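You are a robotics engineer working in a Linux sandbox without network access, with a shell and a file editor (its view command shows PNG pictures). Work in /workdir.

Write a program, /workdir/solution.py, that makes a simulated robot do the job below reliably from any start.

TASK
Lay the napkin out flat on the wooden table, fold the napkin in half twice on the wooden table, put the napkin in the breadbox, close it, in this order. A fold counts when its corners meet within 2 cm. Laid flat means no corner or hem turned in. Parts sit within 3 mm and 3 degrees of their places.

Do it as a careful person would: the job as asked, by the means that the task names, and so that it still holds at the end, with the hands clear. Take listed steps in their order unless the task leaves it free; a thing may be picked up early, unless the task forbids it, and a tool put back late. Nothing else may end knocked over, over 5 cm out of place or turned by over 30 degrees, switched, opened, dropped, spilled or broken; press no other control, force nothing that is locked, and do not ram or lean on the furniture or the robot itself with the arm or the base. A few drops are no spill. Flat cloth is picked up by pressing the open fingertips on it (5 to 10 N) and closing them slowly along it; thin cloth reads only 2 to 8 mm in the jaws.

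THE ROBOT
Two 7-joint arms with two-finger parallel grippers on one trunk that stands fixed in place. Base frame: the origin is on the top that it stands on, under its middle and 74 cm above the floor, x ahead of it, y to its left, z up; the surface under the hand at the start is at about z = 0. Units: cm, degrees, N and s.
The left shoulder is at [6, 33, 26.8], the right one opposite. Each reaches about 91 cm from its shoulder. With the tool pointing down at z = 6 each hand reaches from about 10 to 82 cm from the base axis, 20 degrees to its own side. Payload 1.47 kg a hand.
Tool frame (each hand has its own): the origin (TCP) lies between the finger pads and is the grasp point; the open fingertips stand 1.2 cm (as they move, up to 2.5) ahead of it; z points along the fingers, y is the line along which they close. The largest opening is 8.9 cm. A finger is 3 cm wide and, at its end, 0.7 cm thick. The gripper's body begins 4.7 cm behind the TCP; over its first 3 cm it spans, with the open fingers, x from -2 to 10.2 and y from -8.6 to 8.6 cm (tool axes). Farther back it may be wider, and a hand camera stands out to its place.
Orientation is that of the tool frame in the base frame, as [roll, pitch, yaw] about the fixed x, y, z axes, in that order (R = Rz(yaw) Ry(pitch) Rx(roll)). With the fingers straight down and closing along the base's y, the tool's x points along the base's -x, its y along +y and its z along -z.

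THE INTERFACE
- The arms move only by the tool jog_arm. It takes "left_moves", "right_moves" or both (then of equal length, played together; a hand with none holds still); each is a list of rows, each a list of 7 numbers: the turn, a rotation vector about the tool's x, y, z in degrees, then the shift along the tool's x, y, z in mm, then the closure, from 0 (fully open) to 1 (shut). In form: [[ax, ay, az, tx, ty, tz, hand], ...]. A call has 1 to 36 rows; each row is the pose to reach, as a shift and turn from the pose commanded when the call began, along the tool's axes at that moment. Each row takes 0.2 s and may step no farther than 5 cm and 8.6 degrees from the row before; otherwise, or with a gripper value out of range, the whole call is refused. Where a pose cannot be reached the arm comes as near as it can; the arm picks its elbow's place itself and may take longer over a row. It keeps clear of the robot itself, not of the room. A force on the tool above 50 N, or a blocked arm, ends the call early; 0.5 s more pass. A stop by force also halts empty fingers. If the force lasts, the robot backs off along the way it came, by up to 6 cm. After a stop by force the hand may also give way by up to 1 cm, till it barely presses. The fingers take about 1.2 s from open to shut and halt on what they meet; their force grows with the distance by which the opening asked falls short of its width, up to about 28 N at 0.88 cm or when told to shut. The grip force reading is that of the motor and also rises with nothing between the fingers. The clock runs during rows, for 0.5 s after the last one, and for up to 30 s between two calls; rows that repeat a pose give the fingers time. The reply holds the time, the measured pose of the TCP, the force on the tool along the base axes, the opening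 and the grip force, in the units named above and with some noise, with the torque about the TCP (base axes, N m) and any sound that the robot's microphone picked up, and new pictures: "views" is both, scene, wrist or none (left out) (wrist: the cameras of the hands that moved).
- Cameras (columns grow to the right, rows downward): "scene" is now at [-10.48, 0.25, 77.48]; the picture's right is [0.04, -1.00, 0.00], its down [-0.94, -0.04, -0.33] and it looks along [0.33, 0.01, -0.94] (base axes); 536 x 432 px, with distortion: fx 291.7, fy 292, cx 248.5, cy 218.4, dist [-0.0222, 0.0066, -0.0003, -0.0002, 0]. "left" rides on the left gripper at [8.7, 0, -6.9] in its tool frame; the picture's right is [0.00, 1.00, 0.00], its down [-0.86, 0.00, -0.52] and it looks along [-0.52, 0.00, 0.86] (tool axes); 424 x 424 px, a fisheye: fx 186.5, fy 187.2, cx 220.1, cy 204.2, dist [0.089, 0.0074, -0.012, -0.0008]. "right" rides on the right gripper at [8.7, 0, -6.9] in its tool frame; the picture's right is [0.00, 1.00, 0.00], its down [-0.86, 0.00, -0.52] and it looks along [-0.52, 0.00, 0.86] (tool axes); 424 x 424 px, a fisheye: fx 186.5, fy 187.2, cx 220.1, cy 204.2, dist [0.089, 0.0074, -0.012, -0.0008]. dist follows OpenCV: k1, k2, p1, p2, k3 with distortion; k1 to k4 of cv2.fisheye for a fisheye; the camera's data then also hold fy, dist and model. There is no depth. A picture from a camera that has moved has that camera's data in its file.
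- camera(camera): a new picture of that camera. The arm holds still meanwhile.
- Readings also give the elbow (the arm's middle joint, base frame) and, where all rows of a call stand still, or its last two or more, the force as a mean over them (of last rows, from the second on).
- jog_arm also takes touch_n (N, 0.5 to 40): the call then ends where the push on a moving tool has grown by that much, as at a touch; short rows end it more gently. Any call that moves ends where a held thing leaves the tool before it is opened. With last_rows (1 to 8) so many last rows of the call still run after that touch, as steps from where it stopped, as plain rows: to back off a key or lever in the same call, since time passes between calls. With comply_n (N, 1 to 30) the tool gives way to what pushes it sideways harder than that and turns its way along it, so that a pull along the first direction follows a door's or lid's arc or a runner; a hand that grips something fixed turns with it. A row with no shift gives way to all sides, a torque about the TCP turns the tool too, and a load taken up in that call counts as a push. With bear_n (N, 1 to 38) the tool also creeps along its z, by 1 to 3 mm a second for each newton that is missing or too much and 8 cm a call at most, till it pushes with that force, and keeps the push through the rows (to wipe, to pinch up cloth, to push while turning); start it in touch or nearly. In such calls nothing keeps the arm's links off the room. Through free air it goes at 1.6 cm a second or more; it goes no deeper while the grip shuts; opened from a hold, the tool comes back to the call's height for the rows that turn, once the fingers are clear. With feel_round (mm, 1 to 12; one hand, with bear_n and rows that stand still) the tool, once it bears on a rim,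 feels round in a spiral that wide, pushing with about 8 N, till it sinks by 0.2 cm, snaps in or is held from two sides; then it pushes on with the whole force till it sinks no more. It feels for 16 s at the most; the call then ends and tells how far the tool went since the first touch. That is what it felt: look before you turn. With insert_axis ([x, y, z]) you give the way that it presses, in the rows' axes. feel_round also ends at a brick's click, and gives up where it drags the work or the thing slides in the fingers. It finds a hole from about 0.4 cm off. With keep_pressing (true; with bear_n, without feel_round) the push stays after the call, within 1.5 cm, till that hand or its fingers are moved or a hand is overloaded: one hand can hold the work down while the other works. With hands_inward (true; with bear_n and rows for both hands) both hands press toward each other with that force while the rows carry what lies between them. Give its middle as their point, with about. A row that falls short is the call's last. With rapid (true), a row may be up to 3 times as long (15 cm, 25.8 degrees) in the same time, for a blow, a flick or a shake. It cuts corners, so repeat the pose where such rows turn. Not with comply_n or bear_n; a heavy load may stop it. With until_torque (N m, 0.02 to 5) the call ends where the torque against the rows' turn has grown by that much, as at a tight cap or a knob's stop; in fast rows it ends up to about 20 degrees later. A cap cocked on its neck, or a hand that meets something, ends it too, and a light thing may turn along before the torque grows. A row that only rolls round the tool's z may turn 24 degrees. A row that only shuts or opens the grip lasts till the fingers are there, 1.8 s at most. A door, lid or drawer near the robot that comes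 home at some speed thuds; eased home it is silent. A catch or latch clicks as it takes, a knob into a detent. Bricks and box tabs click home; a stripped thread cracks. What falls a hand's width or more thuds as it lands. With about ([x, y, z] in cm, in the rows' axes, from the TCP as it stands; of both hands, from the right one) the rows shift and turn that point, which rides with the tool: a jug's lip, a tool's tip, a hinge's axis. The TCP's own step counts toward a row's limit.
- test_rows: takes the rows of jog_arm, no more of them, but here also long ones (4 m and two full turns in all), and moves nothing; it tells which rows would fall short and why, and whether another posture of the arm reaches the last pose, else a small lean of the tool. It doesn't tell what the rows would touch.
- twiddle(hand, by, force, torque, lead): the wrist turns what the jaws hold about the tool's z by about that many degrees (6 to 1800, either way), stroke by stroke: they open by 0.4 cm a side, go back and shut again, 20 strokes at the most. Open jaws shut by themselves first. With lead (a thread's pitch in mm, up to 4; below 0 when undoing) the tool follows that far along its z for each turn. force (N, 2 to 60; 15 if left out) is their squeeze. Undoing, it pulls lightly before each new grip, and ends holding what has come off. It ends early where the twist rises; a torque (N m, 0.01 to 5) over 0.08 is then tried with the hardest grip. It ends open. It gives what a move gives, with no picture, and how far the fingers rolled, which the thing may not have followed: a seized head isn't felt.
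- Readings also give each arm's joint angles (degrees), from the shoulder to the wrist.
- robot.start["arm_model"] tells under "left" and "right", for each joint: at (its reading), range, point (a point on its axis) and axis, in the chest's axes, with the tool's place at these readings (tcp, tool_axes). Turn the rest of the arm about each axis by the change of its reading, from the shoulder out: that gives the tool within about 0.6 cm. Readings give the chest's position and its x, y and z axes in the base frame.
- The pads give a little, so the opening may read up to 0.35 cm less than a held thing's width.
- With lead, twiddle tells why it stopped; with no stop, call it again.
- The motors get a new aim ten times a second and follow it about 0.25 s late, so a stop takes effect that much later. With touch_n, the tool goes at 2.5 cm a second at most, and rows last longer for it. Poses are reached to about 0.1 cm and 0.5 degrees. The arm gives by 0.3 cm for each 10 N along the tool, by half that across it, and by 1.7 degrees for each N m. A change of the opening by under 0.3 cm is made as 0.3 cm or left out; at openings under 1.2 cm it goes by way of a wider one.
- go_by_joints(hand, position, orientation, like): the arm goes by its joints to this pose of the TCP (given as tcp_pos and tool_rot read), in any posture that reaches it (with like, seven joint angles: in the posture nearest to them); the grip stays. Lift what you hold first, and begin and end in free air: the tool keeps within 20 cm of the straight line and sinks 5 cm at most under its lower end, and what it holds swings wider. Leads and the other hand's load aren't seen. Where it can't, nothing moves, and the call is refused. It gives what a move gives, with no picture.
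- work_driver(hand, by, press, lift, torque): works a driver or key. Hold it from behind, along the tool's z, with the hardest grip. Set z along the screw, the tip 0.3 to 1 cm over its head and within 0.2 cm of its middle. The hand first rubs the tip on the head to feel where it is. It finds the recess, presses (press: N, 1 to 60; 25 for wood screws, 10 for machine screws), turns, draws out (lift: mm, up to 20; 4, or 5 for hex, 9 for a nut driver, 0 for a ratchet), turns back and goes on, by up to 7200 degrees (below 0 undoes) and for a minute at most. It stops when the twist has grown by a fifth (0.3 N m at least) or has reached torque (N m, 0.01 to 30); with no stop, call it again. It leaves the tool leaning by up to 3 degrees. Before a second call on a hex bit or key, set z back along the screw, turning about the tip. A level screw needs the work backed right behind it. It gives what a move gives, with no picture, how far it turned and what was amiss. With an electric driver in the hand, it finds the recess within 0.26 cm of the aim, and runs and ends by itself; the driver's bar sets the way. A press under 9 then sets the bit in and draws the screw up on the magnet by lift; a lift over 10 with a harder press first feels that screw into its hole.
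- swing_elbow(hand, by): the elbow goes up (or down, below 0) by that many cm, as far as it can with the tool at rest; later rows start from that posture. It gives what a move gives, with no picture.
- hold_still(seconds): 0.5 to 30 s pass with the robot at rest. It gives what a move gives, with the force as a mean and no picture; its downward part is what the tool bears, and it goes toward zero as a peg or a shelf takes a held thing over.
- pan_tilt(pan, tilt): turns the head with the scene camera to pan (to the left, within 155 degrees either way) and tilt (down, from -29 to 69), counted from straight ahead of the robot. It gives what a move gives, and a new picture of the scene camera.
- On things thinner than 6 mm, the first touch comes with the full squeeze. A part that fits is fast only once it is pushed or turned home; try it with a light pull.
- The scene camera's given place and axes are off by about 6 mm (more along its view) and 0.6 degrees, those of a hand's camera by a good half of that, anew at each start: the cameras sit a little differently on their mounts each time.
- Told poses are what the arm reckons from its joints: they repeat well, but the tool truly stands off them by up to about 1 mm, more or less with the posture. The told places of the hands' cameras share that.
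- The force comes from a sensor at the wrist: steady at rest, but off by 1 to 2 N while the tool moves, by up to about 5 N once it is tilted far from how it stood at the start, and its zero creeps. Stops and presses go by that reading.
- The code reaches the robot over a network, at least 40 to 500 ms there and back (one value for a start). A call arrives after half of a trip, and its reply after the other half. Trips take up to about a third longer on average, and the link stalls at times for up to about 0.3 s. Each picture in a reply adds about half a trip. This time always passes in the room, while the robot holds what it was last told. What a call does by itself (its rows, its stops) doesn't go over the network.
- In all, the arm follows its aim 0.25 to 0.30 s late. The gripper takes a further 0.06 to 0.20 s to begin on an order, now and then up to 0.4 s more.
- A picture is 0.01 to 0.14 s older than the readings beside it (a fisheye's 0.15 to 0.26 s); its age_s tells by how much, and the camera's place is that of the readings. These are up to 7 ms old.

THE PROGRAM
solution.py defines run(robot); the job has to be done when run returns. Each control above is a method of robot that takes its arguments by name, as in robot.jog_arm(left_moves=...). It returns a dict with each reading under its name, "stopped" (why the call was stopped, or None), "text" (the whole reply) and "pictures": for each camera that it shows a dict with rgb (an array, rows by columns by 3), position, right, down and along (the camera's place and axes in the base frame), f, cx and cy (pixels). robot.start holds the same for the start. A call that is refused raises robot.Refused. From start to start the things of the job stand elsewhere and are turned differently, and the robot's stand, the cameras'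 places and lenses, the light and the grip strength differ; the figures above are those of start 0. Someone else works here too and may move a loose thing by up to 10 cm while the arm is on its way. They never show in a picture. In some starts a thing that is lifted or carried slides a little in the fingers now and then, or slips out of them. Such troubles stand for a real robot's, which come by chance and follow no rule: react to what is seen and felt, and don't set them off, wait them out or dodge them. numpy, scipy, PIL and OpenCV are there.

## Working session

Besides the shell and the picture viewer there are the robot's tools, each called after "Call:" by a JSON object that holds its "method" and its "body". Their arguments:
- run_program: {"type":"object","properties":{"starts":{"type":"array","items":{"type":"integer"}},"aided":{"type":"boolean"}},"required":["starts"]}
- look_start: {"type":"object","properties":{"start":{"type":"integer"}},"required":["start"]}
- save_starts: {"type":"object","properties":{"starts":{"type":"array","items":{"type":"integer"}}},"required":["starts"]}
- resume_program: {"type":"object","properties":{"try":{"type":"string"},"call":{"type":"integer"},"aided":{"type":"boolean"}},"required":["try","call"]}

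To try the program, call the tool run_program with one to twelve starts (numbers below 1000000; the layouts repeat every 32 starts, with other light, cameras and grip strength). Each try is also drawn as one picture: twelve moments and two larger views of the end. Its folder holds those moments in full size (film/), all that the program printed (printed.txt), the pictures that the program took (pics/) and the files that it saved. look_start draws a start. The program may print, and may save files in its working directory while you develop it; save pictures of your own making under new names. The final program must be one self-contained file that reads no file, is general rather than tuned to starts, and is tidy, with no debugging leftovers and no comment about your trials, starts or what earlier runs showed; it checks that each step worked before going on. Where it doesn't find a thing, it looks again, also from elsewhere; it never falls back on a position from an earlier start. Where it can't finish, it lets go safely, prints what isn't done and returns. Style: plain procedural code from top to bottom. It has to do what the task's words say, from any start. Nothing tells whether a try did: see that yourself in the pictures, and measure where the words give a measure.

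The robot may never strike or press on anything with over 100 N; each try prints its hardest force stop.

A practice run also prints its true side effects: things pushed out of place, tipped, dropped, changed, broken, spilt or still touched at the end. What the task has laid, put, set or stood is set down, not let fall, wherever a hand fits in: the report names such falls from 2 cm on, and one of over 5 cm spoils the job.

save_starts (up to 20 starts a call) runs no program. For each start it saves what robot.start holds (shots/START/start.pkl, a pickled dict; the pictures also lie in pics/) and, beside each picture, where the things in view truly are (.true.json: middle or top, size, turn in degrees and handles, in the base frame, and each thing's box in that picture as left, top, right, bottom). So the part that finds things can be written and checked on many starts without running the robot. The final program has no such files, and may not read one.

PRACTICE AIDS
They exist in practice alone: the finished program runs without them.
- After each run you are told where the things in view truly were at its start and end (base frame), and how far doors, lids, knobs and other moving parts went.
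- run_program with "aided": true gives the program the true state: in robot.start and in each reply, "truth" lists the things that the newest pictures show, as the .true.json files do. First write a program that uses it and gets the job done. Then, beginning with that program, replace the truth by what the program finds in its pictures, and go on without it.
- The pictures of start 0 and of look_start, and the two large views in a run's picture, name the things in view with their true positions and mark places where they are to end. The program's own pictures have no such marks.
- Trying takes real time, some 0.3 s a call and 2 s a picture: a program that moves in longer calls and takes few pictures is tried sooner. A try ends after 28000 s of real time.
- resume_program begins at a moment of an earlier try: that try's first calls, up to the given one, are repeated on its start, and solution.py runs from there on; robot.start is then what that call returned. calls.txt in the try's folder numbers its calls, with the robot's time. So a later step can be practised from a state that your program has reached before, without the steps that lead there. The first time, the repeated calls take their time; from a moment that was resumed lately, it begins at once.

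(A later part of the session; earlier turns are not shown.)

```bash
cd /workdir/dev; sed -n 1,520p main.py
```

```text
CLOTH, NEAR = 33.6, 23.0
TAIL, RIDGE = 1.2, 3.7
BITE = TAIL + RIDGE


SIDES = (("left", 1), ("right", -1))


class Trouble(Exception):
    pass


def at(q, z):
    return np.r_[q[:2], z, q[3:]]


def off(q, xy, dz=0.0):
    return q + np.r_[xy, dz, 0, 0, 0]


def width(h):
    return S["last"][h + "_grip_width"]


def picture(h, tag):
    pic = corrected(note(S["robot"].camera(camera=h))["pictures"][h], S["mount"][h])
    keep(pic, tag)
    return pic


def go(h, pose, grip=None):
    """Through free air to the pose; by the joints if the elbow has wandered or the turn is long."""
    joints = S["last"][h + "_joint angles"]
    if abs(joints[2]) > 40 or abs(joints[4]) > 50 or abs(twist(h, pose, pose[3]) - twist(h, S[h], S[h][3])) > 150:
        swing(h, pose)
    grips = None if grip is None else {h: grip}
    if move({h: [pose, pose]}, 4.5, 8.3, curved=True, grips=grips)["stopped"] or np.linalg.norm(S[h][:3] - pose[:3]) > 1.5:
        swing(h, pose)
        if np.linalg.norm(S[h][:3] - pose[:3]) > 1.5:
            raise Trouble(f"the {h} hand can't get to {pose[:3].round()}")
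        move({h: pose}, grips=grips)


def rise(z=14):
    """Lifts the low hands; the right one first comes out from under the left arm."""
    if S["right"][1] > 26:
        move({"right": at(off(S["right"], [3, 22 - S["right"][1]]), max(S["right"][2], 8))})
    low = {h: at(S[h], z) for h in HANDS if S[h][2] < z - 3}
    if low:
        move(low)


def park_right():
    pose = P([32, S["box"][1] - 4], 20, -45)
    if np.abs(S["right"] - pose).max() > 1.5:
        go("right", pose, 0)


def zone():
    """The free stretch of table between the box and the lid."""
    half = lambda q: SIDE / 2 * np.abs(unit(q[2])).sum()
    return S["box"][1] + half(S["box"]), S["lid"][1] - half(S["lid"])


def update_things(view):
    for name, top in (("box", RIM), ("lid", PLATE)):
        if np.linalg.norm(view["eye"][:2] - S[name][:2]) < 48:
            score, place = find_square(view, top, S[name])
            if score > 0.27:
                if np.linalg.norm(place[:2] - S[name][:2]) > 2:
                    log("   MOVED", name, S[name].round(1), place.round(1), round(score, 2))
                S[name] = place


def look(tag, xy=None, z=27, cam=0):
    rise()
    park_right()
    go("left", P([37, zone()[0] + 20] if xy is None else xy, z, cam), 0)
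    view = top_view(picture("left", tag), 0.4)
    show(tag); nap()
    return view


def survey_table():
    S["mount"] = {}
    move({"left": shifted("left", dz=0.2), "right": P([36, -16], 28, 150)}, grips={"left": 0, "right": 0})
    swing("right", P([34, -26], 24, -20))
    swing("left", P([40, 2], 30, 0))
    for h in HANDS:
        pic = snap(h, "mount")
        error, quality = mount_error(pic)
        log("mount", h, error.round(2), round(quality, 2))
        S["mount"][h] = error if quality > 0.25 else np.zeros(3)
    for y in (2, 50, 25, 65, -15):
        go("left", P([40, y], 30, 0))
        view = top_view(picture("left", "zone"), 0)
        for near in ([40, y - 16], [40, y + 6]):
            place = find_square(view, 3, find_square(view, 3, near)[1])[1]
            name = "lid" if find_knob(view, place, 7)[0] > 0.3 else "box"
            score, place = find_square(view, PLATE if name == "lid" else RIM, place)
            log("  square", name, round(score, 2), place.round(1))
            if score > 0.35 and name not in S:
                S[name] = place
        if "edge" not in S and "box" in S and far_edge(view, S["box"][1] + 17, S["box"][1] + 42):
            S["edge"] = far_edge(view, S["box"][1] + 17, S["box"][1] + 42) - 0.8
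        if cloth_mask(view).any():
            S["seen"] = outline(cloth_mask(view)).mean(0)
        if all(k in S for k in ("box", "lid", "edge")):
            log("  table", S["box"], S["lid"], S["edge"]); lid_truth()
            return True
    return False


def over(xy):
    """Where the left hand best looks down on a place from."""
    out = np.asarray(xy) - BASE["left"]
    if xy[1] > 42 and xy[0] < 28:
        return BASE["left"] + unit(min(angle(out), 85) - 5) * max(31, np.linalg.norm(out)), 22, min(angle(out), 85) + 65
    return np.array([np.clip(xy[0], 36, 45), max(xy[1], -20)]), 27, 0


def find_napkin(tag):
    """The rim of the napkin, from a view that shows as much of it as can be had."""
    best = None
    for place in (S.pop("seen", None), None, np.array([12.0, 58.0]), np.array([34.0, -10.0]), np.array([40.0, 55.0])):
        for _ in range(2):
            view = look(tag, *(() if place is None else over(place)))
            update_things(view)
            mask = cloth_mask(view)
            if mask.sum() * RES**2 < 25:
                break
            rim = survey(view, mask)
            if best is None or rim["seen"].mean() > best["seen"].mean():
                best = rim
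            if rim["seen"].mean() > 0.93:
                return rim
            place = (rim["rim"].min(0) + rim["rim"].max(0)) / 2
        if best is not None:
            return best
    raise Trouble("the napkin is not in sight")


def surface(xy):
    """Height of what lies under a fingertip here, or None where a finger can't press."""
    for name, inner, top in (("box", SIDE / 2 - 3, 0.6), ("lid", SIDE / 2 + 1, PLATE)):
        d = np.abs(np.array([unit(S[name][2]), unit(S[name][2] + 90)]) @ (xy - S[name][:2])).max()
        if d < inner:
            return None if name == "lid" and d < 5 else top
        if name == "box" and d < SIDE / 2 + 2:
            return None
    return None if xy[0] > S["edge"] + 0.3 else 0.0


def can_pinch(h, tip, out):
    xy = tip - BITE * unit(out)
    heights = [surface(xy), surface(tip - unit(out) * TAIL)]
    clear = np.linalg.norm(xy) > 14 and (np.linalg.norm(xy - BASE["right"]) > 20 if h == "left" else xy[1] < 27)
    return None not in heights and heights[0] == heights[1] and 19.5 < np.linalg.norm(xy - BASE[h]) < 73 and clear


def hold(h, xy, z, cam):
    """Like air, within the wrist's range; a hand leans away from its own base when close to it, the right one also from the left arm."""
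    roll = twist(h, S[h], S[h][3]) + wrap(twist(h, xy, cam) - twist(h, S[h], S[h][3]))
    out = xy - BASE[h]
    pose = air(h, xy, z, angle(out) + np.clip(roll, -166, 166))
    pose[4:] += unit(angle(out)) * 2.4 * max(0, NEAR - np.hypot(np.linalg.norm(out), z - 3))
    if h == "right" and xy[0] < 36:
        pose[5] = min(pose[5], -np.clip(xy[1] - 26, 0, 10))
    return pose


def reach_down(spots, opening, rolls=None):
    """Brings each hand just over its spot, given with its camera's bearing; it leans only so that both fingertips stay level."""
    poses, close = {}, len(spots) == 2 and np.linalg.norm(spots["left"][0] - spots["right"][0]) < 16
    for h, (xy, cam) in spots.items():
        out = xy - BASE[h]
        lean = air(h, xy, 3, cam)[4:] + out / np.linalg.norm(out) * 2.4 * max(0, NEAR - np.linalg.norm(out))
        share = lean @ unit(cam) / (np.linalg.norm(lean) + 1e-9)
        poses[h] = P(xy, (surface(xy) or 0) + 3.2, cam, unit(cam) * (np.linalg.norm(lean) * share / max(share**2, 0.4) + 8 * (close and h == "left")) + (rolls[h] if rolls else 0))
    if len(spots) == 2 or "left" in spots:
        rise(11)
    for h in HANDS:
        if h in poses:
            go(h, at(poses[h], 11), closure(opening))
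    move({h: at(q, 7.5) for h, q in poses.items()})
    move(poses, 1.0, touch_n=10)
    if any(np.linalg.norm(S[h][:3] - q[:3]) > 1.2 for h, q in poses.items()):
        show("short", *poses)
        raise Trouble("a hand could not get down to the napkin")


def press(hands, force, half):
    """Presses the fingertips down, half apart from the middle, and rolls each hand until both of its fingers bear."""
    rest, roll = S["last"], dict.fromkeys(hands, 0.0)
    for rows in (6, 3, 3, 3, 3):
        r = play({h: [S[h] + np.r_[0, 0, 0, 0, roll[h] * unit(S[h][3] + 90)]] * rows for h in hands}, bear_n=force)
        shares = {}
        for h in hands:
            f, m = (np.subtract(r[h + key], rest[h + key]) for key in ("_force", "_moment"))
            shares[h] = (100 * np.array([-m[1], m[0]]) - 2.3 * f[:2]) @ unit(S[h][3] + 90) / max(f[2], 3) / half
            roll[h] = -2.8 / half * np.clip(shares[h], -1, 1)
        log("     press", *(f"{h} {shares[h]:.2f} z {S[h][2]:.2f}" for h in hands))
        if max(map(abs, shares.values())) < 0.45:
            break


def pinch(tips, ridge=RIDGE, tail=TAIL, force=8, step=0.0):
    """tips: for each hand, a tip of the cloth, the bearing in which it points, and the bearing of the hand's camera. The outer finger presses on the tip and draws it to the inner one."""
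    reach_down({h: (xy - unit(out) * (tail + ridge / 2), cam) for h, (xy, out, cam) in tips.items()}, ridge, {h: unit(tips[h][1]) * np.degrees(step / ridge) for h in tips})
    press(tips, force, ridge / 2 + 0.35)
    widths = list(np.linspace(ridge, 0, 9)[1:]) + [0]
    play({h: [off(S[h], -unit(tips[h][1]) * (ridge - w) * 0.45) for w in widths] for h in tips}, grips={h: [closure(w) for w in widths] for h in tips}, bear_n=force)
    show("pinch", *tips)
    S["out"].update({h: tips[h][1] - S[h][3] for h in tips})
    if any(width(h) < 0.1 for h in tips):
        nap()
        raise Trouble("a pinch came up empty")


def outward(h):
    """The bearing of the tip that this hand holds."""
    return S[h][3] + S["out"][h]


def peek(tag, hands=HANDS):
    if S.get("peek"):
        for h in hands:
            picture(h, tag + h[0])
        t = nap()
        if t:
            k = np.array(t["own_corners"])
            for h in HANDS:
                if S["grip"][h] > 0.97:
                    d = np.linalg.norm(k - (S[h][:3] + 2.5 * rotation(S[h])[:, 2]), axis=1)
                    log("     tail", tag, h, "corner", d.argmin(), np.sort(d)[:2].round(1), "width", width(h))


def carry(goals, step=4.0, **kw):
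    r = move(goals, step, **kw)
    if (r["stopped"] and "touch_n" not in kw) or any(width(h) < 0.05 for h in goals):
        show("lost", *goals)
        raise Trouble("the napkin was lost or a hand was stopped")


def let_go(hands, opening=3.0):
    play({h: [S[h]] for h in hands}, grips={h: closure(opening) for h in hands})


def unpinch(hands, opening=RIDGE + 1.2, force=4):
    """The pinch in reverse: presses the fingertips down and draws the ridge flat."""
    play({h: [S[h]] * 5 for h in hands}, bear_n=force)
    widths = [0] + list(np.linspace(0, opening, 9)[1:]) + [opening]
    play({h: [off(S[h], unit(outward(h)) * w * 0.47) for w in widths] for h in hands}, grips={h: [closure(w) for w in widths] for h in hands}, bear_n=force)
    show("unpinched", *hands)
    move({h: shifted(h, dz=9) for h in hands}, step=2.5)


def stroke(outs):
    """Pins the cloth with one finger and strokes it flat with the other."""
    widths = [0.4] * 5 + list(np.linspace(0.4, 6.4, 8)[1:]) + [6.4]
    play({h: [off(S[h], unit(outs[h]) * (w - 0.4) * 0.5) for w in widths] for h in outs}, grips={h: [closure(w) for w in widths] for h in outs}, bear_n=3)
    move({h: shifted(h, dz=5) for h in outs}, step=2.5)
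    if S.get("peek"):
        picture("right", "s"); picture("left", "s"); nap()


def recover():
    """Sets down whatever is still held and opens the hands."""
    held = [h for h in HANDS if S["grip"][h] > 0.97 and width(h) > 0.1]
    if any(S[h][2] > 7 for h in held):
        h = held[0]
        let_go([other for other in HANDS if other != h])
        if h == "left":
            move({"right": shifted("right", dy=-8, dz=max(0, 14 - S["right"][2]))})
            park_right()
            draw_in()
        else:
            move({"left": shifted("left", dy=8, dz=max(0, 14 - S["left"][2]))})
            go("left", P([42, zone()[0] + 52], 24, 0))
            y, cam = zone()[0] + 14, S[h][3]
            move({h: [air(h, [S["edge"] + dx, y], z, cam) for dx, z in ((-14, 42), (3, 38), (3, 26), (-8, 15), (-36, 4.5))]})
    elif held and max(S[h][2] for h in held) < 3.6:
        unpinch(held)
    let_go(HANDS)


def cam_for(h, tip, out):
    """The camera's bearing for a pinch: the one that keeps it ahead of the hands in the carry, if the wrist allows."""
    cam = out - 90 * dict(SIDES)[h]
    return cam if abs(twist(h, tip, cam)) < 150 else cam + 180


def lift(z):
    """The left hand's way up with what it holds, clear of its own shoulder."""
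    q = S["left"]
    out = q[:2] - BASE["left"]
    return [at(q, min(q[2] + 10, z)), air("left", BASE["left"] + unit(angle(out)) * np.clip(np.linalg.norm(out), 34, 45), z, q[3])]


def draw_in():
    """Hangs what the left hand holds over the table's far edge and draws it in, so that its lowest corner comes to lie free."""
    h, y0 = "left", zone()[0]
    start, end = np.array([S["edge"] + 4, y0 + 36]), np.array([S["edge"] - 37, y0 + 5.5])
    carry({h: lift(47) + [air(h, start, 45, 10)]}, 4.5, curved=True)
    carry({h: [air(h, start + (end - start) * t, z, 10 - 50 * t) for t, z in ((0, 28), (0.25, 17), (0.6, 9), (1, 4.5))]}, 4)
    S["used"] = S["used"][:1] + [end]


def drape(tip, out):
    pinch({"left": (tip, out, cam_for("left", tip, out))}, 4.6); peek("p", ["left"])
    S["used"] = [tip]
    draw_in()
    let_go(["left"])


def abreast(mid, z, line, gap, cams):
    """Both hands on a line of this bearing from the right one to the left one."""
    return {h: hold(h, mid + side * unit(line) * gap / 2, z, cams[h]) + np.r_[0, 0, 0, 0, unit(cams[h]) * 9 * (gap < 16 and h == "left")] for h, side in (("left", 1), ("right", -1))}


def together(*stages):
    return {h: [s[h] for s in stages] for h in HANDS}


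def span():
    """The middle between the hands, the bearing from the right one to the left one, and their distance."""
    d = S["left"][:2] - S["right"][:2]
    return S["right"][:2] + d / 2, angle(d), np.linalg.norm(d)


def middle():
    """Where the napkin is laid out: along the far edge, with all its corners in reach."""
    return np.array([S["edge"] - 17.8, max(zone()[0] + 20, min(33, 33 - 1.6 * (S["edge"] - 54.3)))])


def spread(side, skews, widest=0.0):
    """Hangs the napkin between the hands, draws it taut up to the widest gap, and lays it out: toward the far edge (side 1) or from over it (side -1). skews: the bearings of the held tips from the held edge's outer side."""
    mid, line, gap = span()
    turns = {h: wrap(90 - 90 * side + side * s * skews[h] - outward(h)) for h, s in SIDES}
    cams = {h: S[h][3] for h in HANDS}
    stage = lambda xy, z, t, slack=0.4: abreast(np.array(xy), z, line + (90 - line) * t, gap - slack, {h: cams[h] + turns[h] * t for h in HANDS})
    centre = middle()
    centre[1] = max(centre[1], zone()[0] + 5 + max(gap, widest) / 2)
    first = mid + 10 * side * unit(line + 90)
    first[0] = np.clip(first[0], 28, 46)
    high = np.array([S["edge"] - (24 if side > 0 else 12), centre[1]])
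    carry(together(stage(mid, 7, 0), stage(first, 23, 0.5), stage(high, 35, 1)), 3)
    if widest > gap + 1:
        r = move(stage(high, 35, 1, gap - widest), 0.25, touch_n=2.5)
        log("   stretch", round(gap, 1), "to", round(span()[2], 1), "of", round(widest, 1), bool(r["stopped"])); show("taut", *HANDS)
        gap = span()[2] - 0.6 * bool(r["stopped"])
    end = centre + [side * (CLOTH / 2 - BITE * unit(np.mean(list(skews.values())))[0]), max(0, 13 - gap / 2)]
    end[0] = max(end[0], 22)
    hang = np.array([max(21.5, end[0] - 32) if side > 0 else S["edge"] + 3, end[1]])
    carry(together(stage(hang, 36, 1), stage(hang, 36, 1)), 3)
    show("hang", *HANDS); nap()
    path = ((0, 34.5), (0.08, 32.5), (0.22, 29.5), (0.53, 20), (0.84, 9)) if side > 0 else ((0, 25), (0.22, 17), (0.7, 8))
    carry(together(*[stage(hang + (end - hang) * t, z, 1) for t, z in path], stage(end - [side * 1.3, 0], 5, 1, 0.2), stage(end, 3.4, 1, 0), stage(end, 3.4, 1, 0)), 3)
    show("down", *HANDS); peek("d", ["left"])
    unpinch(HANDS)


def corner_near(rim, guess, out, span=7.0):
    """Where the two edges that leave a corner meet, or None if they aren't seen."""
    normals, levels = [], []
    for side in (1, -1):
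        t, n = unit(out + 180 + 45 * side), unit(out - 45 * side)
        s, d = (rim - guess) @ t, (rim - guess) @ n
        near = (s > 2.5) & (s < span) & (np.abs(d) < np.minimum(s - 0.5, 3.5))
        if near.sum() < 10:
            return None
        normals.append(n)
        levels.append(guess @ n + np.median(d[near]))
    return np.linalg.solve(normals, levels)


def rectangle(rim):
    """The corners of a roughly oblong rim by their bearings, its yaw, its four sides, and how far each corner's tip falls short."""
    if len(rim) < 100:
        raise Trouble("the napkin is not in sight")
    box = cv2.boxPoints(cv2.minAreaRect(rim.astype(np.float32))).astype(float)
    yaw = wrap(angle(box[1] - box[0]), 90)
    corners, short = {}, {}
    for out in (45, 135, -135, -45):
        c = box[np.argmax(box @ unit(out + yaw))]
        for _ in range(2):
            better = corner_near(rim, c, out + yaw, 9)
            c = c if better is None else better
        corners[out], short[out] = c, c @ unit(out + yaw) - (rim @ unit(out + yaw)).max()
    c = np.array(list(corners.values()))
    sides = np.linalg.norm(c - np.roll(c, -1, 0), axis=1)
    area = cv2.contourArea(rim.astype(np.float32))
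    dent = max(cv2.pointPolygonTest(c.astype(np.float32), tuple(map(float, p)), True) for p in rim[::3])
    log("   rect", {k: v.round(1).tolist() for k, v in corners.items()}, "yaw", round(yaw), "sides", sides.round(1), "short", np.round(list(short.values()), 1), "area", round(area), "dent", round(dent, 1))
    return {"corners": corners, "yaw": yaw, "sides": sides, "short": short, "area": area, "dent": dent}


def lies_open(r):
    return r["sides"].min() > CLOTH - 0.9 and r["area"] > 0.975 * CLOTH**2


def lies_well(r):
    """Whether the hands can get at it for the first fold."""
    return abs(r["yaw"]) < 20 and all(can_pinch(h, r["corners"][45 * s], 45 * s + r["yaw"]) for h, s in SIDES)


def assign(a, b):
    """The ways in which the two hands can take these two tips, each with the side to which the edge from a to b then faces."""
    for (right, left), side in (((a, b), 1), ((b, a), -1)):
        line = angle(left[0] - right[0])
        if -20 < line < 160 and can_pinch("right", *right) and can_pinch("left", *left):
            yield {"right": right, "left": left}, side, abs(line - 90)


def best_hem(sv):
    """The best hem on the rim that the two hands can take: its score, their tips with the bearings for the pinches, the side to which it faces, and its length."""
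    o, n = sv["rim"], len(sv["rim"])
    ends = tips(sv, 35)
    best = (0, None, 0, 0)
    for a in ends:
        for b in ends:
            i, j = a["i"], b["i"]
            run = np.arange(i, i + (j - i) % n) % n
            length, chord = 0.2 * len(run), np.linalg.norm(o[j] - o[i])
            if not 23 < chord < 35.5 or length > min(chord / 0.86, 38):
                continue
            share = sv["hem"][run[10:-10]].mean()
            score, grips = share - 0.04 * abs(chord - 33), []
            for t, way in ((a, 1), (b, -1)):
                along = angle(o[(t["i"] + 40 * way) % n] - o[(t["i"] + 8 * way) % n])
                diagonal = along + 180 + way * 45
                tip = corner_near(o, t["at"] + 0.5 * unit(diagonal), diagonal)
                short = 2.0 if tip is None else (tip - t["at"]) @ unit(diagonal)
                square = abs(short - 0.5) < 0.6 and t["bend"] < 105
                score += min(t["runs"][way > 0], 8) / 60 - 0.1 * np.clip(short - 0.8, 0, 1.5)
                grips.append((tip, along + 180 + way * (90 - S["skew"])) if square else (t["at"] - 0.3 * unit(t["out"]), t["out"]))
            log("   hem?", o[i].round(1), o[j].round(1), round(chord, 1), round(share, 2), round(score, 2))
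            for pair, side, turn in assign(*grips):
                merit = score - 0.0007 * turn - 0.1 * (side == S.get("side"))
                if share > 0.6 and merit > best[0]:
                    best = (merit, pair, side, chord)
    return best


def long_way(sv):
    """The two ends of a napkin that lies drawn out along its diagonal, one of them a little way along a hem, so that the two flaps between them are unlike."""
    o, n = sv["rim"], len(sv["rim"])
    far = np.linalg.norm(o[::3, None] - o[::3], axis=2)
    if far.max() < 36:
        return None
    ends = [3 * i for i in np.unravel_index(far.argmax(), far.shape)]
    options = []
    for i, j in (ends, ends[::-1]):
        for way in (1, -1):
            run = min((hem_from(sv, j, way) - j) * way % n, 45)
            k = (j + way * run) % n
            axis = angle(o[k] - o[i])
            out = axis if run < 25 else axis + wrap(sv["heading"][(k - 8 * way) % n] - 90 - axis) * 0.7
            for pair, _, _ in assign((o[i] + 0.3 * unit(axis), axis + 180), (o[k] - 0.3 * unit(out), out)):
                options.append((run + 15 * (np.linalg.norm(o[j] - S["used"][-1]) > 15), pair))
    return max(options, key=lambda t: t[0])[1] if options else None


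def best_tip(sv):
    """The place to hang the napkin from, a free corner if there is one, and its bearing."""
    o = sv["rim"]
    centre = o.mean(0)
    options = [(t["at"], t["out"], min(t["bend"], 90) / 10 + np.minimum(t["runs"], 7).sum()) for t in tips(sv, 40)]
    options += [(o[i], sv["heading"][i] - 90, -10) for i in range(0, len(o), 10)]
    options += [(p + unit(out) * BITE, out, -30) for p in (centre + o[::20]) / 2 for out in (0, 90)]
    merit = lambda t: t[2] + 0.5 * np.linalg.norm(t[0] - centre) + (1.5 if centre[0] < 24 else 0) * (t[0][0] - centre[0]) - 2 * max(0, 22 - np.linalg.norm(t[0] - BITE * unit(t[1]) - BASE["left"])) - 12 * sum(np.linalg.norm(t[0] - q) < 8 for q in S["used"])
    options = [t for t in options if can_pinch("left", t[0], t[1])]
    if not options:
        raise Trouble("no part of the napkin can be reached")
    return max(options, key=merit)[:2]


def press_out(r, curled):
    """Strokes pleated corners of the open napkin flat."""
    picks = {"right": next((c for c in (-135, -45) if c in curled), None), "left": next((c for c in (45, 135) if c in curled), None)}
    outs = {h: c + r["yaw"] for h, c in picks.items() if c is not None}
    spots = {h: r["corners"][picks[h]] - unit(outs[h]) * (r["short"][picks[h]] + 3.6) for h in outs}
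    reach_down({h: (spots[h], cam_for(h, spots[h], outs[h])) for h in outs}, 0.4)
    stroke(outs)


def take(pair):
    pinch({h: (*grip, cam_for(h, *grip)) for h, grip in pair.items()}); peek("p", ["left"])


def lay_flat():
    """Works the napkin open until it lies flat, and gives its rectangle."""
    last, before = None, 0
    while S["rounds"] > 0 and time.time() - S["t0"] < S["real"]:
        S["rounds"] -= 1
        try:
            if zone()[1] < middle()[1] + 20 and (last or zone()[1] - zone()[0] < 46):
                push_lid_aside()
            sv = find_napkin("u%02d" % (ROUNDS - S["rounds"]))
            r = rectangle(sv["rim"])
            curled = [out for out, short in r["short"].items() if short > 1.15]
            if lies_open(r) and lies_well(r) and not curled and r["dent"] < 1.2:
                return r
            merit, hem, side, chord = best_hem(sv)
            ends = long_way(sv) if last == "drape" else None
            if lies_open(r) and lies_well(r) and curled and last != "press":
                log("-> press", curled)
                last = "press"
                press_out(r, curled)
            elif hem and r["area"] > 340 and (last or r["area"] > 450) and merit > (0.62 if ends else 0.5) and (last != "spread" or r["area"] > min(before + 40, 950)):
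                log("-> spread", round(merit, 2), side, hem)
                last, before, S["side"] = "spread", r["area"], side
                take(hem)
                spread(side, dict.fromkeys(HANDS, S["skew"]), (chord < 32) * (CLOTH - 2 * BITE * unit(S["skew"])[1]))
            elif ends:
                log("-> long way", ends)
                last, S["side"] = "long", 0
                take(ends)
```

```bash
cd /workdir/dev; sed -n 520,1200p main.py
```

```text
                take(ends)
                spread(-1, dict.fromkeys(HANDS, 90), min(span()[2] + 5, 38))
            else:
                tip, out = best_tip(sv)
                log("-> drape", tip.round(1), round(out))
                last = "drape"
                drape(tip, out)
        except Trouble as e:
            log("   TROUBLE:", e)
            before = 0
            try:
                recover()
            except Trouble:
                let_go(HANDS)
    raise Trouble("the napkin would not lie flat")


def folded(tag, xy, z):
    return rectangle(outline(cloth_mask(look(tag, xy, z))))


def over_middle(r, cams, insets, ridge):
    """Presses the open fingers astride the line on which the far half is to meet the near half."""
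    c = r["corners"]
    line = angle(c[45] + c[-45] - c[135] - c[-135]) + 90
    centre = np.mean(list(c.values()), 0)
    spots = {h: centre + unit(line) * (((c[45 * s] + c[135 * s]) / 2 - centre) @ unit(line) - s * insets[h]) for h, s in SIDES}
    log("   spots", spots, round(line, 1))
    reach_down({h: (spots[h], line + cams[h]) for h in HANDS}, ridge)
    press(HANDS, 8, ridge / 2 + 0.35)


def close_on(ridge, rows=10, force=8):
    widths = list(np.linspace(ridge, 0, rows + 1)[1:]) + [0] * max(1, 7 - rows)
    play({h: [S[h]] * len(widths) for h in HANDS}, grips={h: [closure(w) for w in widths] for h in HANDS}, bear_n=force)
    show("ridge", *HANDS)


def take_middle(r, cams, insets, ridge):
    over_middle(r, cams, insets, ridge)
    close_on(ridge)
    if any(width(h) < 0.1 for h in HANDS):
        raise Trouble("a pinch came up empty")


def held_line():
    """Gives a function for the two hands' poses as they carry a line between them: its middle, height and bearing, and the hands' lean."""
    (_, line, gap), cams = span(), {h: S[h][3] for h in HANDS}
    return lambda xy, z, to, lean=(0, 0): {h: q + np.r_[0, 0, 0, 0, lean] for h, q in abreast(np.asarray(xy, float), z, to, gap + 0.1, {h: cams[h] + to - line for h in HANDS}).items()}


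def leave(way):
    """Lets go of a crease and draws the hands off it this way."""
    let_go(HANDS, 2.0)
    move({h: [off(S[h], 2.5 * unit(way), 1.2), off(S[h], 4 * unit(way), 8) * [1, 1, 1, 1, 0.5, 0.5]] for h in HANDS}, 2)


def fold_once(r):
    """Lifts the napkin by its middle line and trails it down with the halves together, the crease to the right."""
    take_middle(r, {"left": 0, "right": 0}, {"left": 1.6, "right": 1.6}, 5.2); peek("Ap")
    (mid, line, _), stage = span(), held_line()
    x, y = S["edge"] - 18, zone()[0] + 8
    carry(together(stage(mid, 19, line), stage([x, y + 21], 20, line / 2), stage([x, y + 23], 20, 0), stage([x, y + 23], 20, 0)), 2.5)
    show("hang", *HANDS); peek("Ah", ["left"])
    carry(together(*[stage([x, y + s], z, 0, (0, -lean)) for s, z, lean in ((22, 17.3, 0), (19.5, 15.8, 0), (15, 14.6, 2), (10, 10.8, 8), (5, 6.3, 13), (0, 3.7, 16))]), 2)
    show("down", *HANDS); peek("Ad", ["left"])
    leave(-90)
    return folded("Aend", [x - 2, y + 8], 24)


def fold_again(r):
    """Lifts the strip by its middle and draws it in over the table's far edge, which combs the four layers together."""
    take_middle(r, {"left": 0, "right": 180}, {"left": 2.0, "right": 1.3}, S.get("ridge2", 7.0)); peek("Bp")
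    (mid, line, _), stage = span(), held_line()
    x, y = S["edge"], zone()[0] + 14
    carry(together(stage(mid, 19, line), stage([x + 3, y], 20, 90), stage([x + 3, y], 20, 90)), 2.5)
    show("hang", *HANDS); peek("Bh", ["left"])
    carry(together(*[stage([x + s, y], z, 90, (-lean, 0)) for s, z, lean in ((3, 9, 0), (-1, 6.5, 0), (-8, 4.6, 12), (-20, 3.9, 22))]), 2)
    show("down", *HANDS); peek("Bd", ["left"])
    leave(180)
    return folded("Bend", [x - 16, y], 18)


def stow(r):
    """Takes the folded napkin by the middle of its last fold and draws it into the box over the far rim."""
    h, box, ahead = "right", S["box"][:2], unit(S["box"][2])
    tip, out = (r["corners"][135] + r["corners"][-135]) / 2, 180 + r["yaw"]
    move({"left": P([40, zone()[0] + 40], 22, 0)})
    pinch({h: (tip, out, out + 90)}, 4.4, -0.6, step=0.4); peek("Cp", [h])
    q, cam = S[h], S["box"][2] - 90
    carry({h: [off(q, [1, 0], 5), off(q, [7, 0], 14), off(q, [10, -3], 20), air(h, box + 14.5 * ahead, 23, cam)]}, 2.5); peek("Ch", [h])
    carry({h: [air(h, box + s * ahead, z, cam) for s, z in ((14.5, 19), (12, 15), (6, 11.5), (-1, 7.5), (-6, 4.4), (-6, 4.4))]}, 2)
    show("down", h); peek("Cd", [h])
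    let_go([h], 3.5)
    move({h: shifted(h, dz=12)}, 2.5)
    go(h, P([36, box[1] - 24], 24, -45), 0)
    go("left", P(box - [4, 0], 19, 0), 0)
    pic = picture("left", "stowed"); nap(); lid_truth()
    return rectangle(outline(cloth_mask(top_view(pic, 1.0))))


def measure(name, z):
    """The top of the box or lid as fit_square gives it, seen from straight above."""
    for _ in range(3):
        spot = S[name][:2] - [4, 0]
        go("left", P(spot, z + 14, 0), 0)
        pic = picture("left", name)
        score, place = find_square(top_view(pic, 0), z, S[name])
        fit = fit_square(pic, place[:2], place[2], z) if score > 0.25 else None
        log("   measure", name, round(score, 2), place.round(1), None if fit is None else fit.round(2)); lid_truth()
        if score > 0.25:
            S[name] = place if fit is None else fit[:3]
        if fit is not None and np.linalg.norm(fit[:2] - [4, 0] - spot) < 2.5:
            return fit
    raise Trouble(f"the {name} can't be made out")


def take_lid():
    """Grips the lid's knob, and gives the height of the lid's underside."""
    fit = measure("lid", S.get("lid z", PLATE))
    pose = P(fit[:2] - KNOB * np.radians(fit[4:]) / 2, fit[3] + KNOB - 0.2, fit[2])
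    move({"left": at(pose, pose[2] + 4.5)}, grips={"left": closure(6.5)})
    if move({"left": pose}, 1.0, touch_n=5)["stopped"]:
        raise Trouble("the hand met something over the lid")
    play({"left": [S["left"]] * 2}, grips={"left": 1})
    show("knob", "left")
    if not 2.6 < width("left") < 3.7:
        raise Trouble("the knob was missed")
    return fit[3] - PLATE


def push_lid_aside():
    """Slides the lid to the left, to make room for the napkin."""
    rise()
    park_right()
    take_lid()
    shift = np.array([0, middle()[1] + 22 - zone()[1]])
    move({"left": off(S["left"], shift)}, 2.5)
    let_go(["left"], 6.5)
    S["lid"][:2] += shift
    rise()


def close_box():
    box = measure("box", RIM)
    take_lid()
    h, low = "left", S["left"][2]
    above = P(box[:2], low + RIM + 0.8, box[2])
    beside = off(at(above, low + 0.8), [0, SIDE + 2.5])
    carry({h: [at(S[h], low + 0.8), beside, at(beside, above[2]), above, above]}, 3)
    for _ in range(3):
        fit = fit_square(picture(h, "held"), S[h][:2], S[h][3], S[h][2] - low + PLATE)
        log("   held", None if fit is None else fit.round(2), S[h].round(2)); lid_truth()
        if fit is None:
            break
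        miss = box[:3] - fit[:3]
        if np.linalg.norm(miss[:2]) < 0.06 and abs(miss[2]) < 0.4:
            break
        goal = S[h] + [miss[0], miss[1], 0, miss[2], 0, 0]
        carry({h: [goal, goal]})
    move({h: at(S[h], low + RIM - 1.2)}, 0.3, touch_n=3)
    show("touch", h); picture(h, "touch"); lid_truth()
    q = S[h]
    play({h: [q + [0.2 * unit(a)[0], 0.2 * unit(a)[1], 0, 0.6 * unit(2 * a)[1], 0, 0] for a in range(0, 720, 45)] + [q]}, bear_n=4)
    show("wiggled", h); picture(h, "touch"); lid_truth()
    let_go([h], 6.5)
    move({h: shifted(h, dz=6)})
    S["lid"] = box[:3].copy()
    lid = measure("lid", RIM + 0.6)
    log("   seat", (lid - box).round(2))


ROUNDS = 12


def pairs():
    k = np.array(S["truth"]["napkin"]["own_corners"])
    return np.sort(np.linalg.norm(k[:, None] - k, axis=2)[np.triu_indices(4, 1)])


def run(robot):
    begin(robot)
    k = int(abs(robot.start["left_tcp_pos"][0] * 100 + robot.start["right_tcp_pos"][1] * 100))
    S.update(rounds=ROUNDS, real=1500, t0=time.time(), used=[], peek=True, out={}, skew=(45, 62)[k % 2], mode2=k // 2 % 2)
    log("variant", S["skew"], S["mode2"])
    if not survey_table():
        print("not found")
        return
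    while S["rounds"] > 0 and time.time() - S["t0"] < S["real"]:
        try:
            r = fold_once(lay_flat())
            if pairs()[1] > 3:
                continue
            r = fold_again(r)
            if pairs()[5] < 6:
                stow(r)
            return
        except Trouble as e:
            log("   TROUBLE:", e)
            recover()
            look("last")
```

```bash
cd /workdir; ls runs | tail -8; ls runs/036_start0 | head -50; cat runs/036_start0/log.txt | tail -70; cat dev/r5.py | head -80; cat dev/res.py; cat dev/raw.py dev/flatv.py
```

```text
035_start0
035_start1
035_start28
035_start5
035_start8
035_start9
036_start0
037_start0
calls.txt
film
film.png
k002_u01.pkl
k010_Apl.pkl
k011_Apr.pkl
k013_Ahl.pkl
k015_Adl.pkl
k020_Aend.pkl
k027_Bpl.pkl
k028_Bpr.pkl
k030_Bhl.pkl
k032_Bdl.pkl
k038_Bend.pkl
k049_Cpr.pkl
k051_Chr.pkl
k053_Cdr.pkl
k058_stowed.pkl
log.txt
pics
printed.txt
solution.py
   true [[19.6, 14.7], [19.8, 48.8], [54.1, 49.3], [53.5, 15.6]]
   spots {'left': array([36.68893173, 47.51002697]), 'right': array([36.56876577, 16.79908734])} 89.6
     press left 0.54 z 2.39 right 0.37 z 2.39
     press left -0.10 z 2.38 right -0.02 z 2.39
[ridge] call=9 t=441.1 real=74
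     left [36.9 47.7  2.6 89.1 -0.1 -0.4] force=[0.2, -0.2, 7.1] moment=[0.0, -0.12, 0.0] grip_width=0.2 elbow=[11.59, 35.69, 55.89]
     right [36.6 17.1  2.6 89.8  0.3 -0.6] force=[-0.7, 0.4, 7.6] moment=[0.0, -0.01, 0.0] grip_width=0.2 elbow=[20.59, -16.29, 46.59]
     napkin [[22.3, 14.7, 0.1], [22.3, 49.0, 0.1], [51.8, 50.0, 0.1], [51.6, 15.8, 0.2]] 0.85 2.0 apart [29.3 29.5 34.2 34.3 44.3 46. ]
     tail Ap left corner 1 [14.7 15. ] width 0.2
     tail Ap right corner 0 [14.5 15. ] width 0.2
   SHORT right 0.7106288728815641 [21.  29.4 20.   0.3  0.  -3.4] [21.  29.3 19.3  0.6  0.1 -2.9] ["left joints allow a turn about the tool's z of: [180.0, -170.0]", "right joints allow a turn about the tool's z of: [100.0, -130.0]"]
[hang] call=12 t=446.8 real=112
     left [51.7 29.4 19.5  0.   0.7  0.1] force=[-0.3, 0.6, -0.7] moment=[-0.08, -0.06, 0.04] grip_width=0.2 elbow=[11.49, 32.59, 56.11]
     right [21.  29.3 19.3  0.6  0.1 -2.9] force=[0.0, -0.3, -0.2] moment=[0.05, -0.05, 0.03] grip_width=0.2 elbow=[12.69, -13.6, 48.29]
     napkin [[18.1, 32.4, 2.8], [51.8, 29.1, 1.2], [53.4, 29.0, 1.1], [19.5, 28.8, 1.7]] 0.09 18.4 apart [ 1.6  4.  32.3 33.9 33.9 35.5]
     tail Ah left corner 1 [15.8 16. ] width 0.2
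     tail Ah right corner 0 [14.6 15.2] width 0.2
[down] call=14 t=451.9 real=148
     left [ 51.8   6.4   3.7  -0.2  -0.1 -16.1] force=[-0.7, 0.6, -0.6] moment=[-0.09, -0.13, -0.02] grip_width=0.2 elbow=[24.41, 24.0, 48.4]
     right [ 20.9   6.4   3.7  -0.1  -0.1 -15.9] force=[-0.3, 0.0, -0.2] moment=[0.03, -0.1, -0.02] grip_width=0.2 elbow=[10.8, -24.78, 55.0]
     napkin [[17.6, 21.2, 0.1], [51.8, 22.7, 0.1], [53.2, 22.7, 0.1], [18.8, 21.6, 0.1]] 0.49 2.7 apart [ 1.3  1.4 33.  34.2 34.4 35.6]
     tail Ad left corner 1 [15.7 15.7] width 0.2
     tail Ad right corner 0 [14.5 14.7] width 0.2
[Aend] call=20 t=460.3 real=178
     napkin [[17.6, 21.2, 0.1], [51.8, 22.8, 0.1], [53.2, 22.7, 0.1], [18.9, 21.6, 0.1]] 0.5 1.1 apart [ 1.4  1.4 32.9 34.2 34.3 35.6]
   rect {45: [52.5, 23.0], 135: [17.8, 22.0], -135: [18.4, 5.0], -45: [52.9, 6.0]} yaw 2 sides [34.7 17.  34.5 17. ] short [0.7 0.6 0.7 0.3] area 585 dent 0.9
   true [[17.6, 21.2], [51.8, 22.8], [53.2, 22.7], [18.9, 21.6]]
   spots {'left': array([35.23099761, 20.46760874]), 'right': array([35.61009981,  6.79187438])} 91.6
     press left 0.43 z 2.20 right -0.19 z 1.98
[ridge] call=26 t=482.4 real=297
     left [35.6 20.3  2.8 91.6 -0.8  7.7] force=[-0.1, -0.4, 6.3] moment=[-0.01, -0.14, 0.04] grip_width=0.28 elbow=[9.41, 30.91, 56.29]
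     right [ 35.7   7.1   2.6 -88.4  -0.4  -0.8] force=[0.0, -0.5, 8.1] moment=[0.02, -0.04, 0.0] grip_width=0.76 elbow=[19.59, -22.5, 51.1]
     napkin [[21.4, 22.0, 0.1], [49.4, 22.4, 0.1], [51.2, 22.1, 0.1], [21.4, 21.5, 0.1]] 0.43 3.1 apart [ 0.5  1.8 28.  28.  29.8 29.8]
     tail Bp left corner 1 [14.  14.3] width 0.28
     tail Bp right corner 3 [20.3 20.5] width 0.76
   SHORT left 0.6503245782870166 [57.4 19.1 20.  90.9 -0.1  9. ] [57.2 19.1 19.4 91.1  0.1  9.2] ["left joints allow a turn about the tool's z of: [320.0, -70.0]", "right joints allow a turn about the tool's z of: [50.0, -330.0]"]
   SHORT right 0.6288292349387627 [ 57.4   5.7  20.  -89.1   0.    0. ] [ 57.3   5.6  19.4 -89.3   0.2   0.6] ["left joints allow a turn about the tool's z of: [320.0, -70.0]", "right joints allow a turn about the tool's z of: [50.0, -330.0]"]
[hang] call=29 t=488.3 real=356
     left [57.2 19.1 19.4 91.1  0.1  9.2] force=[-1.2, 0.4, -0.6] moment=[-0.06, -0.18, 0.06] grip_width=0.28 elbow=[17.41, 32.59, 54.3]
     right [ 57.3   5.6  19.4 -89.3   0.2   0.6] force=[-0.2, -0.2, -0.2] moment=[0.04, -0.05, 0.0] grip_width=0.28 elbow=[25.1, -22.1, 46.78]
     napkin [[56.4, 21.5, 2.7], [57.5, 20.7, 3.1], [57.7, 20.0, 0.7], [56.6, 19.3, 1.3]] 0.05 19.6 apart [1.4 1.4 2.5 2.5 2.6 2.8]
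     tail Bh left corner 1 [14.  14.5] width 0.28
     tail Bh right corner 1 [20.5 20.8] width 0.28
[down] call=31 t=495.5 real=424
     left [ 34.2  19.1   4.   90.8 -21.9   9. ] force=[-0.8, 0.8, -0.4] moment=[-0.07, -0.13, -0.02] grip_width=0.28 elbow=[13.8, 35.69, 55.4]
     right [ 34.3   5.7   3.9 -88.9 -21.8  -0. ] force=[-0.4, -0.1, -0.5] moment=[0.01, -0.1, -0.01] grip_width=0.28 elbow=[8.98, -19.01, 52.88]
     napkin [[48.3, 21.9, 0.1], [48.7, 21.2, 0.4], [50.6, 20.7, 0.2], [49.9, 20.2, 0.1]] 0.24 4.2 apart [0.9 0.9 1.6 2.  2.3 2.6]
     tail Bd left corner 0 [13.6 13.8] width 0.28
     tail Bd right corner 1 [20.5 20.6] width 0.28
[Bend] call=38 t=507.0 real=470
     napkin [[48.3, 21.9, 0.1], [48.7, 21.2, 0.4], [50.7, 20.7, 0.2], [49.9, 20.2, 0.1]] 0.26 1.9 apart [0.9 0.9 1.6 2.1 2.3 2.7]
   rect {45: [50.2, 21.5], 135: [31.5, 21.7], -135: [31.7, 4.5], -45: [49.7, 4.2]} yaw -1 sides [18.7 17.2 18.  17.3] short [1.  0.  0.2 0.2] area 316 dent 0.8
     press right -0.81 z 2.58
     press right -0.91 z 2.55
     press right -0.86 z 2.50
     press right -0.41 z 2.48
[pinch] call=48 t=526.5 real=555
     right [ 35.2  13.3   2.7 -90.6  -2.7  -0.5] force=[-2.1, -0.2, 7.6] moment=[0.02, -0.06, -0.01] grip_width=0.31 elbow=[15.49, -16.21, 49.4]
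     napkin [[48.8, 21.9, 0.1], [49.2, 21.1, 0.4], [51.2, 20.6, 0.2], [50.4, 20.2, 0.1]] 0.24 2.2 apart [0.9 0.9 1.5 2.1 2.3 2.7]
     tail Cp right corner 1 [15.9 15.9] width 0.31
     napkin [[52.5, -8.8, 3.2], [54.7, -8.9, 5.5], [55.0, -8.9, 3.1], [53.5, -9.0, 3.5]] 0.08 22.0 apart [1.1 1.6 2.3 2.4 2.5 3.2]
     tail Ch right corner 1 [15.6 17.4] width 0.28
[down] call=52 t=537.2 real=659
     right [ 32.3 -13.7   4.4 -89.9  -0.   -0. ] force=[0.0, -0.3, -0.2] moment=[0.06, -0.06, -0.02] grip_width=0.28 elbow=[8.59, -31.39, 56.42]
     napkin [[48.7, -7.1, 0.7], [45.5, -6.0, 1.3], [48.5, -6.2, 2.0], [48.2, -6.9, 0.7]] 0.23 3.7 apart [0.5 1.5 1.6 2.9 3.1 3.4]
     tail Cd right corner 1 [15.3 17.3] width 0.28
     napkin [[48.7, -7.1, 0.7], [45.5, -6.0, 1.3], [48.5, -6.2, 2.0], [48.2, -6.9, 0.7]] 0.25 3.1 apart [0.5 1.5 1.6 2.9 3.1 3.4]
     true breadbox [38.3, -14.0, 2.5] 90.0 0 [0.0, 5.0]
     true breadbox lid [39.2, 66.9, 2.1] 90.0 0 [0.0, 4.2]
   rect {45: [48.8, -6.1], 135: [30.8, -4.4], -135: [29.4, -21.8], -45: [47.0, -23.8]} yaw -5 sides [18.1 17.4 17.8 17.7] short [0.4 0.4 0.7 1. ] area 312 dent 0.6


def true_corners(r):
    k = np.array(S["truth"]["napkin"]["own_corners"])[:, :2]
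    r["corners"] = {o: k[np.argmax(k @ unit(o))] for o in r["corners"]}
    return r


def lengths(tag):
    picture("left", tag)
    k = np.array(S["truth"]["napkin"]["own_corners"])
    log("  LEN", tag, "01:", round(k[1, 0] - k[0, 0], 1), "32:", round(k[2, 0] - k[3, 0], 1), k.tolist(), width("left"), width("right"))


def run(robot):
    restore(robot)
    try:
        r = true_corners(rectangle(find_napkin("u01")["rim"]))
        S["peek"] = False
        r = fold_once(r)
        ridge = 6.4
        over_middle(r, {"left": 0, "right": 180}, {"left": 2.0, "right": 1.3}, ridge)
        lengths("o")
        for rows, force in ((1, 8), (10, 8), (30, 8), (10, 18), (10, 4)):
            log("=== rows", rows, "force", force)
            if force != 8:
                play({h: [S[h]] * 5 for h in HANDS}, bear_n=force)
            close_on(ridge, rows, force)
            lengths("c")
            widths = list(np.linspace(0, ridge, 9)[1:]) + [ridge]
            play({h: [S[h]] * len(widths) for h in HANDS}, grips={h: [closure(w) for w in widths] for h in HANDS}, bear_n=8)
            lengths("o")
    except Trouble as e:
        log("   TROUBLE:", e)


def restore(robot):
    begin(robot)
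    S.update(rounds=ROUNDS, real=1500, t0=time.time(), used=[], peek=True, out={}, skew=50, mount={"left": np.array([-0.209, 0.39, -0.02]), "right": np.array([-0.009, 0.359, -0.04])}, box=np.array([38.2, -13.6, 0.0]), lid=np.array([39.272, 66.91, -0.034]), edge=54.36)
exec(open('/workdir/dev/tools.py').read())
import sys
# raw.py out cols crop(x0,y0,x1,y1) scale files...
out,cols,crop,scale=sys.argv[1],int(sys.argv[2]),[int(a) for a in sys.argv[3].split(',')],float(sys.argv[4])
ims=[]
for f in sys.argv[5:]:
    d=pickle.load(open(f,'rb')); im=d['pic']['rgb'][crop[1]:crop[3],crop[0]:crop[2]]
    im=cv2.resize(im,None,fx=scale,fy=scale,interpolation=cv2.INTER_CUBIC)
    t=(d['truth'] or {}).get('napkin')
    if t:
        u,v,ok=project(d['pic'],t['own_corners'])
        for a,b in zip(u,v): cv2.circle(im,(int((a-crop[0])*scale),int((b-crop[1])*scale)),4,(0,0,255),1)
    cv2.putText(im,f.split('/')[-2].split('_')[-1]+' '+f.split('/')[-1][:-4],(3,14),0,0.5,(0,255,255),1); ims.append(im)
save(out,grid(ims,cols))
exec(open('/workdir/dev/tools.py').read())
import sys
ims=[]
for f in sys.argv[2:]:
    d=pickle.load(open(f,'rb')); S.update(d.get('S',{})); v=top_view(d['pic'],0.1); m=cloth_mask(v); o=outline(m); c=(o.max(0)+o.min(0))/2
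    k=d['truth']['napkin']['own_corners']
    a=to_px(c+20).astype(int); sc=3.6
    im=cv2.resize(np.clip(v['rgb'],0,255).astype(np.uint8)[a[1]:a[1]+200,a[0]:a[0]+200],None,fx=sc,fy=sc,interpolation=cv2.INTER_CUBIC)
    px=lambda p:tuple(((to_px(p)-a+0.5)*sc-0.5).round().astype(int).tolist())
    for p in o[::2]: cv2.circle(im,px(p),0,(0,0,0),-1)
    for i in range(4): cv2.line(im,px(k[i][:2]),px(k[i-1][:2]),(0,0,255),1)
    ims.append(im)
save(sys.argv[1],grid(ims,2))
```

```bash
cd /workdir; R=runs/036_start0; python dev/raw.py /tmp/a.png 4 40,20,400,380 1.2 $R/k020_Aend.pkl $R/k027_Bpl.pkl $R/k030_Bhl.pkl $R/k032_Bdl.pkl $R/k038_Bend.pkl $R/k049_Cpr.pkl $R/k053_Cdr.pkl $R/k058_stowed.pkl; python -c "import mujoco; print(mujoco.__version__)"; which gcc g++ cc clang; nproc; pip list 2>/dev/null | head -40
```

```text
3.10.0
2which: no gcc in (/usr/local/sbin:/usr/local/bin:/usr/sbin:/usr/bin:/sbin:/bin)
which: no g++ in (/usr/local/sbin:/usr/local/bin:/usr/sbin:/usr/bin:/sbin:/bin)
which: no cc in (/usr/local/sbin:/usr/local/bin:/usr/sbin:/usr/bin:/sbin:/bin)
which: no clang in (/usr/local/sbin:/usr/local/bin:/usr/sbin:/usr/bin:/sbin:/bin)
```

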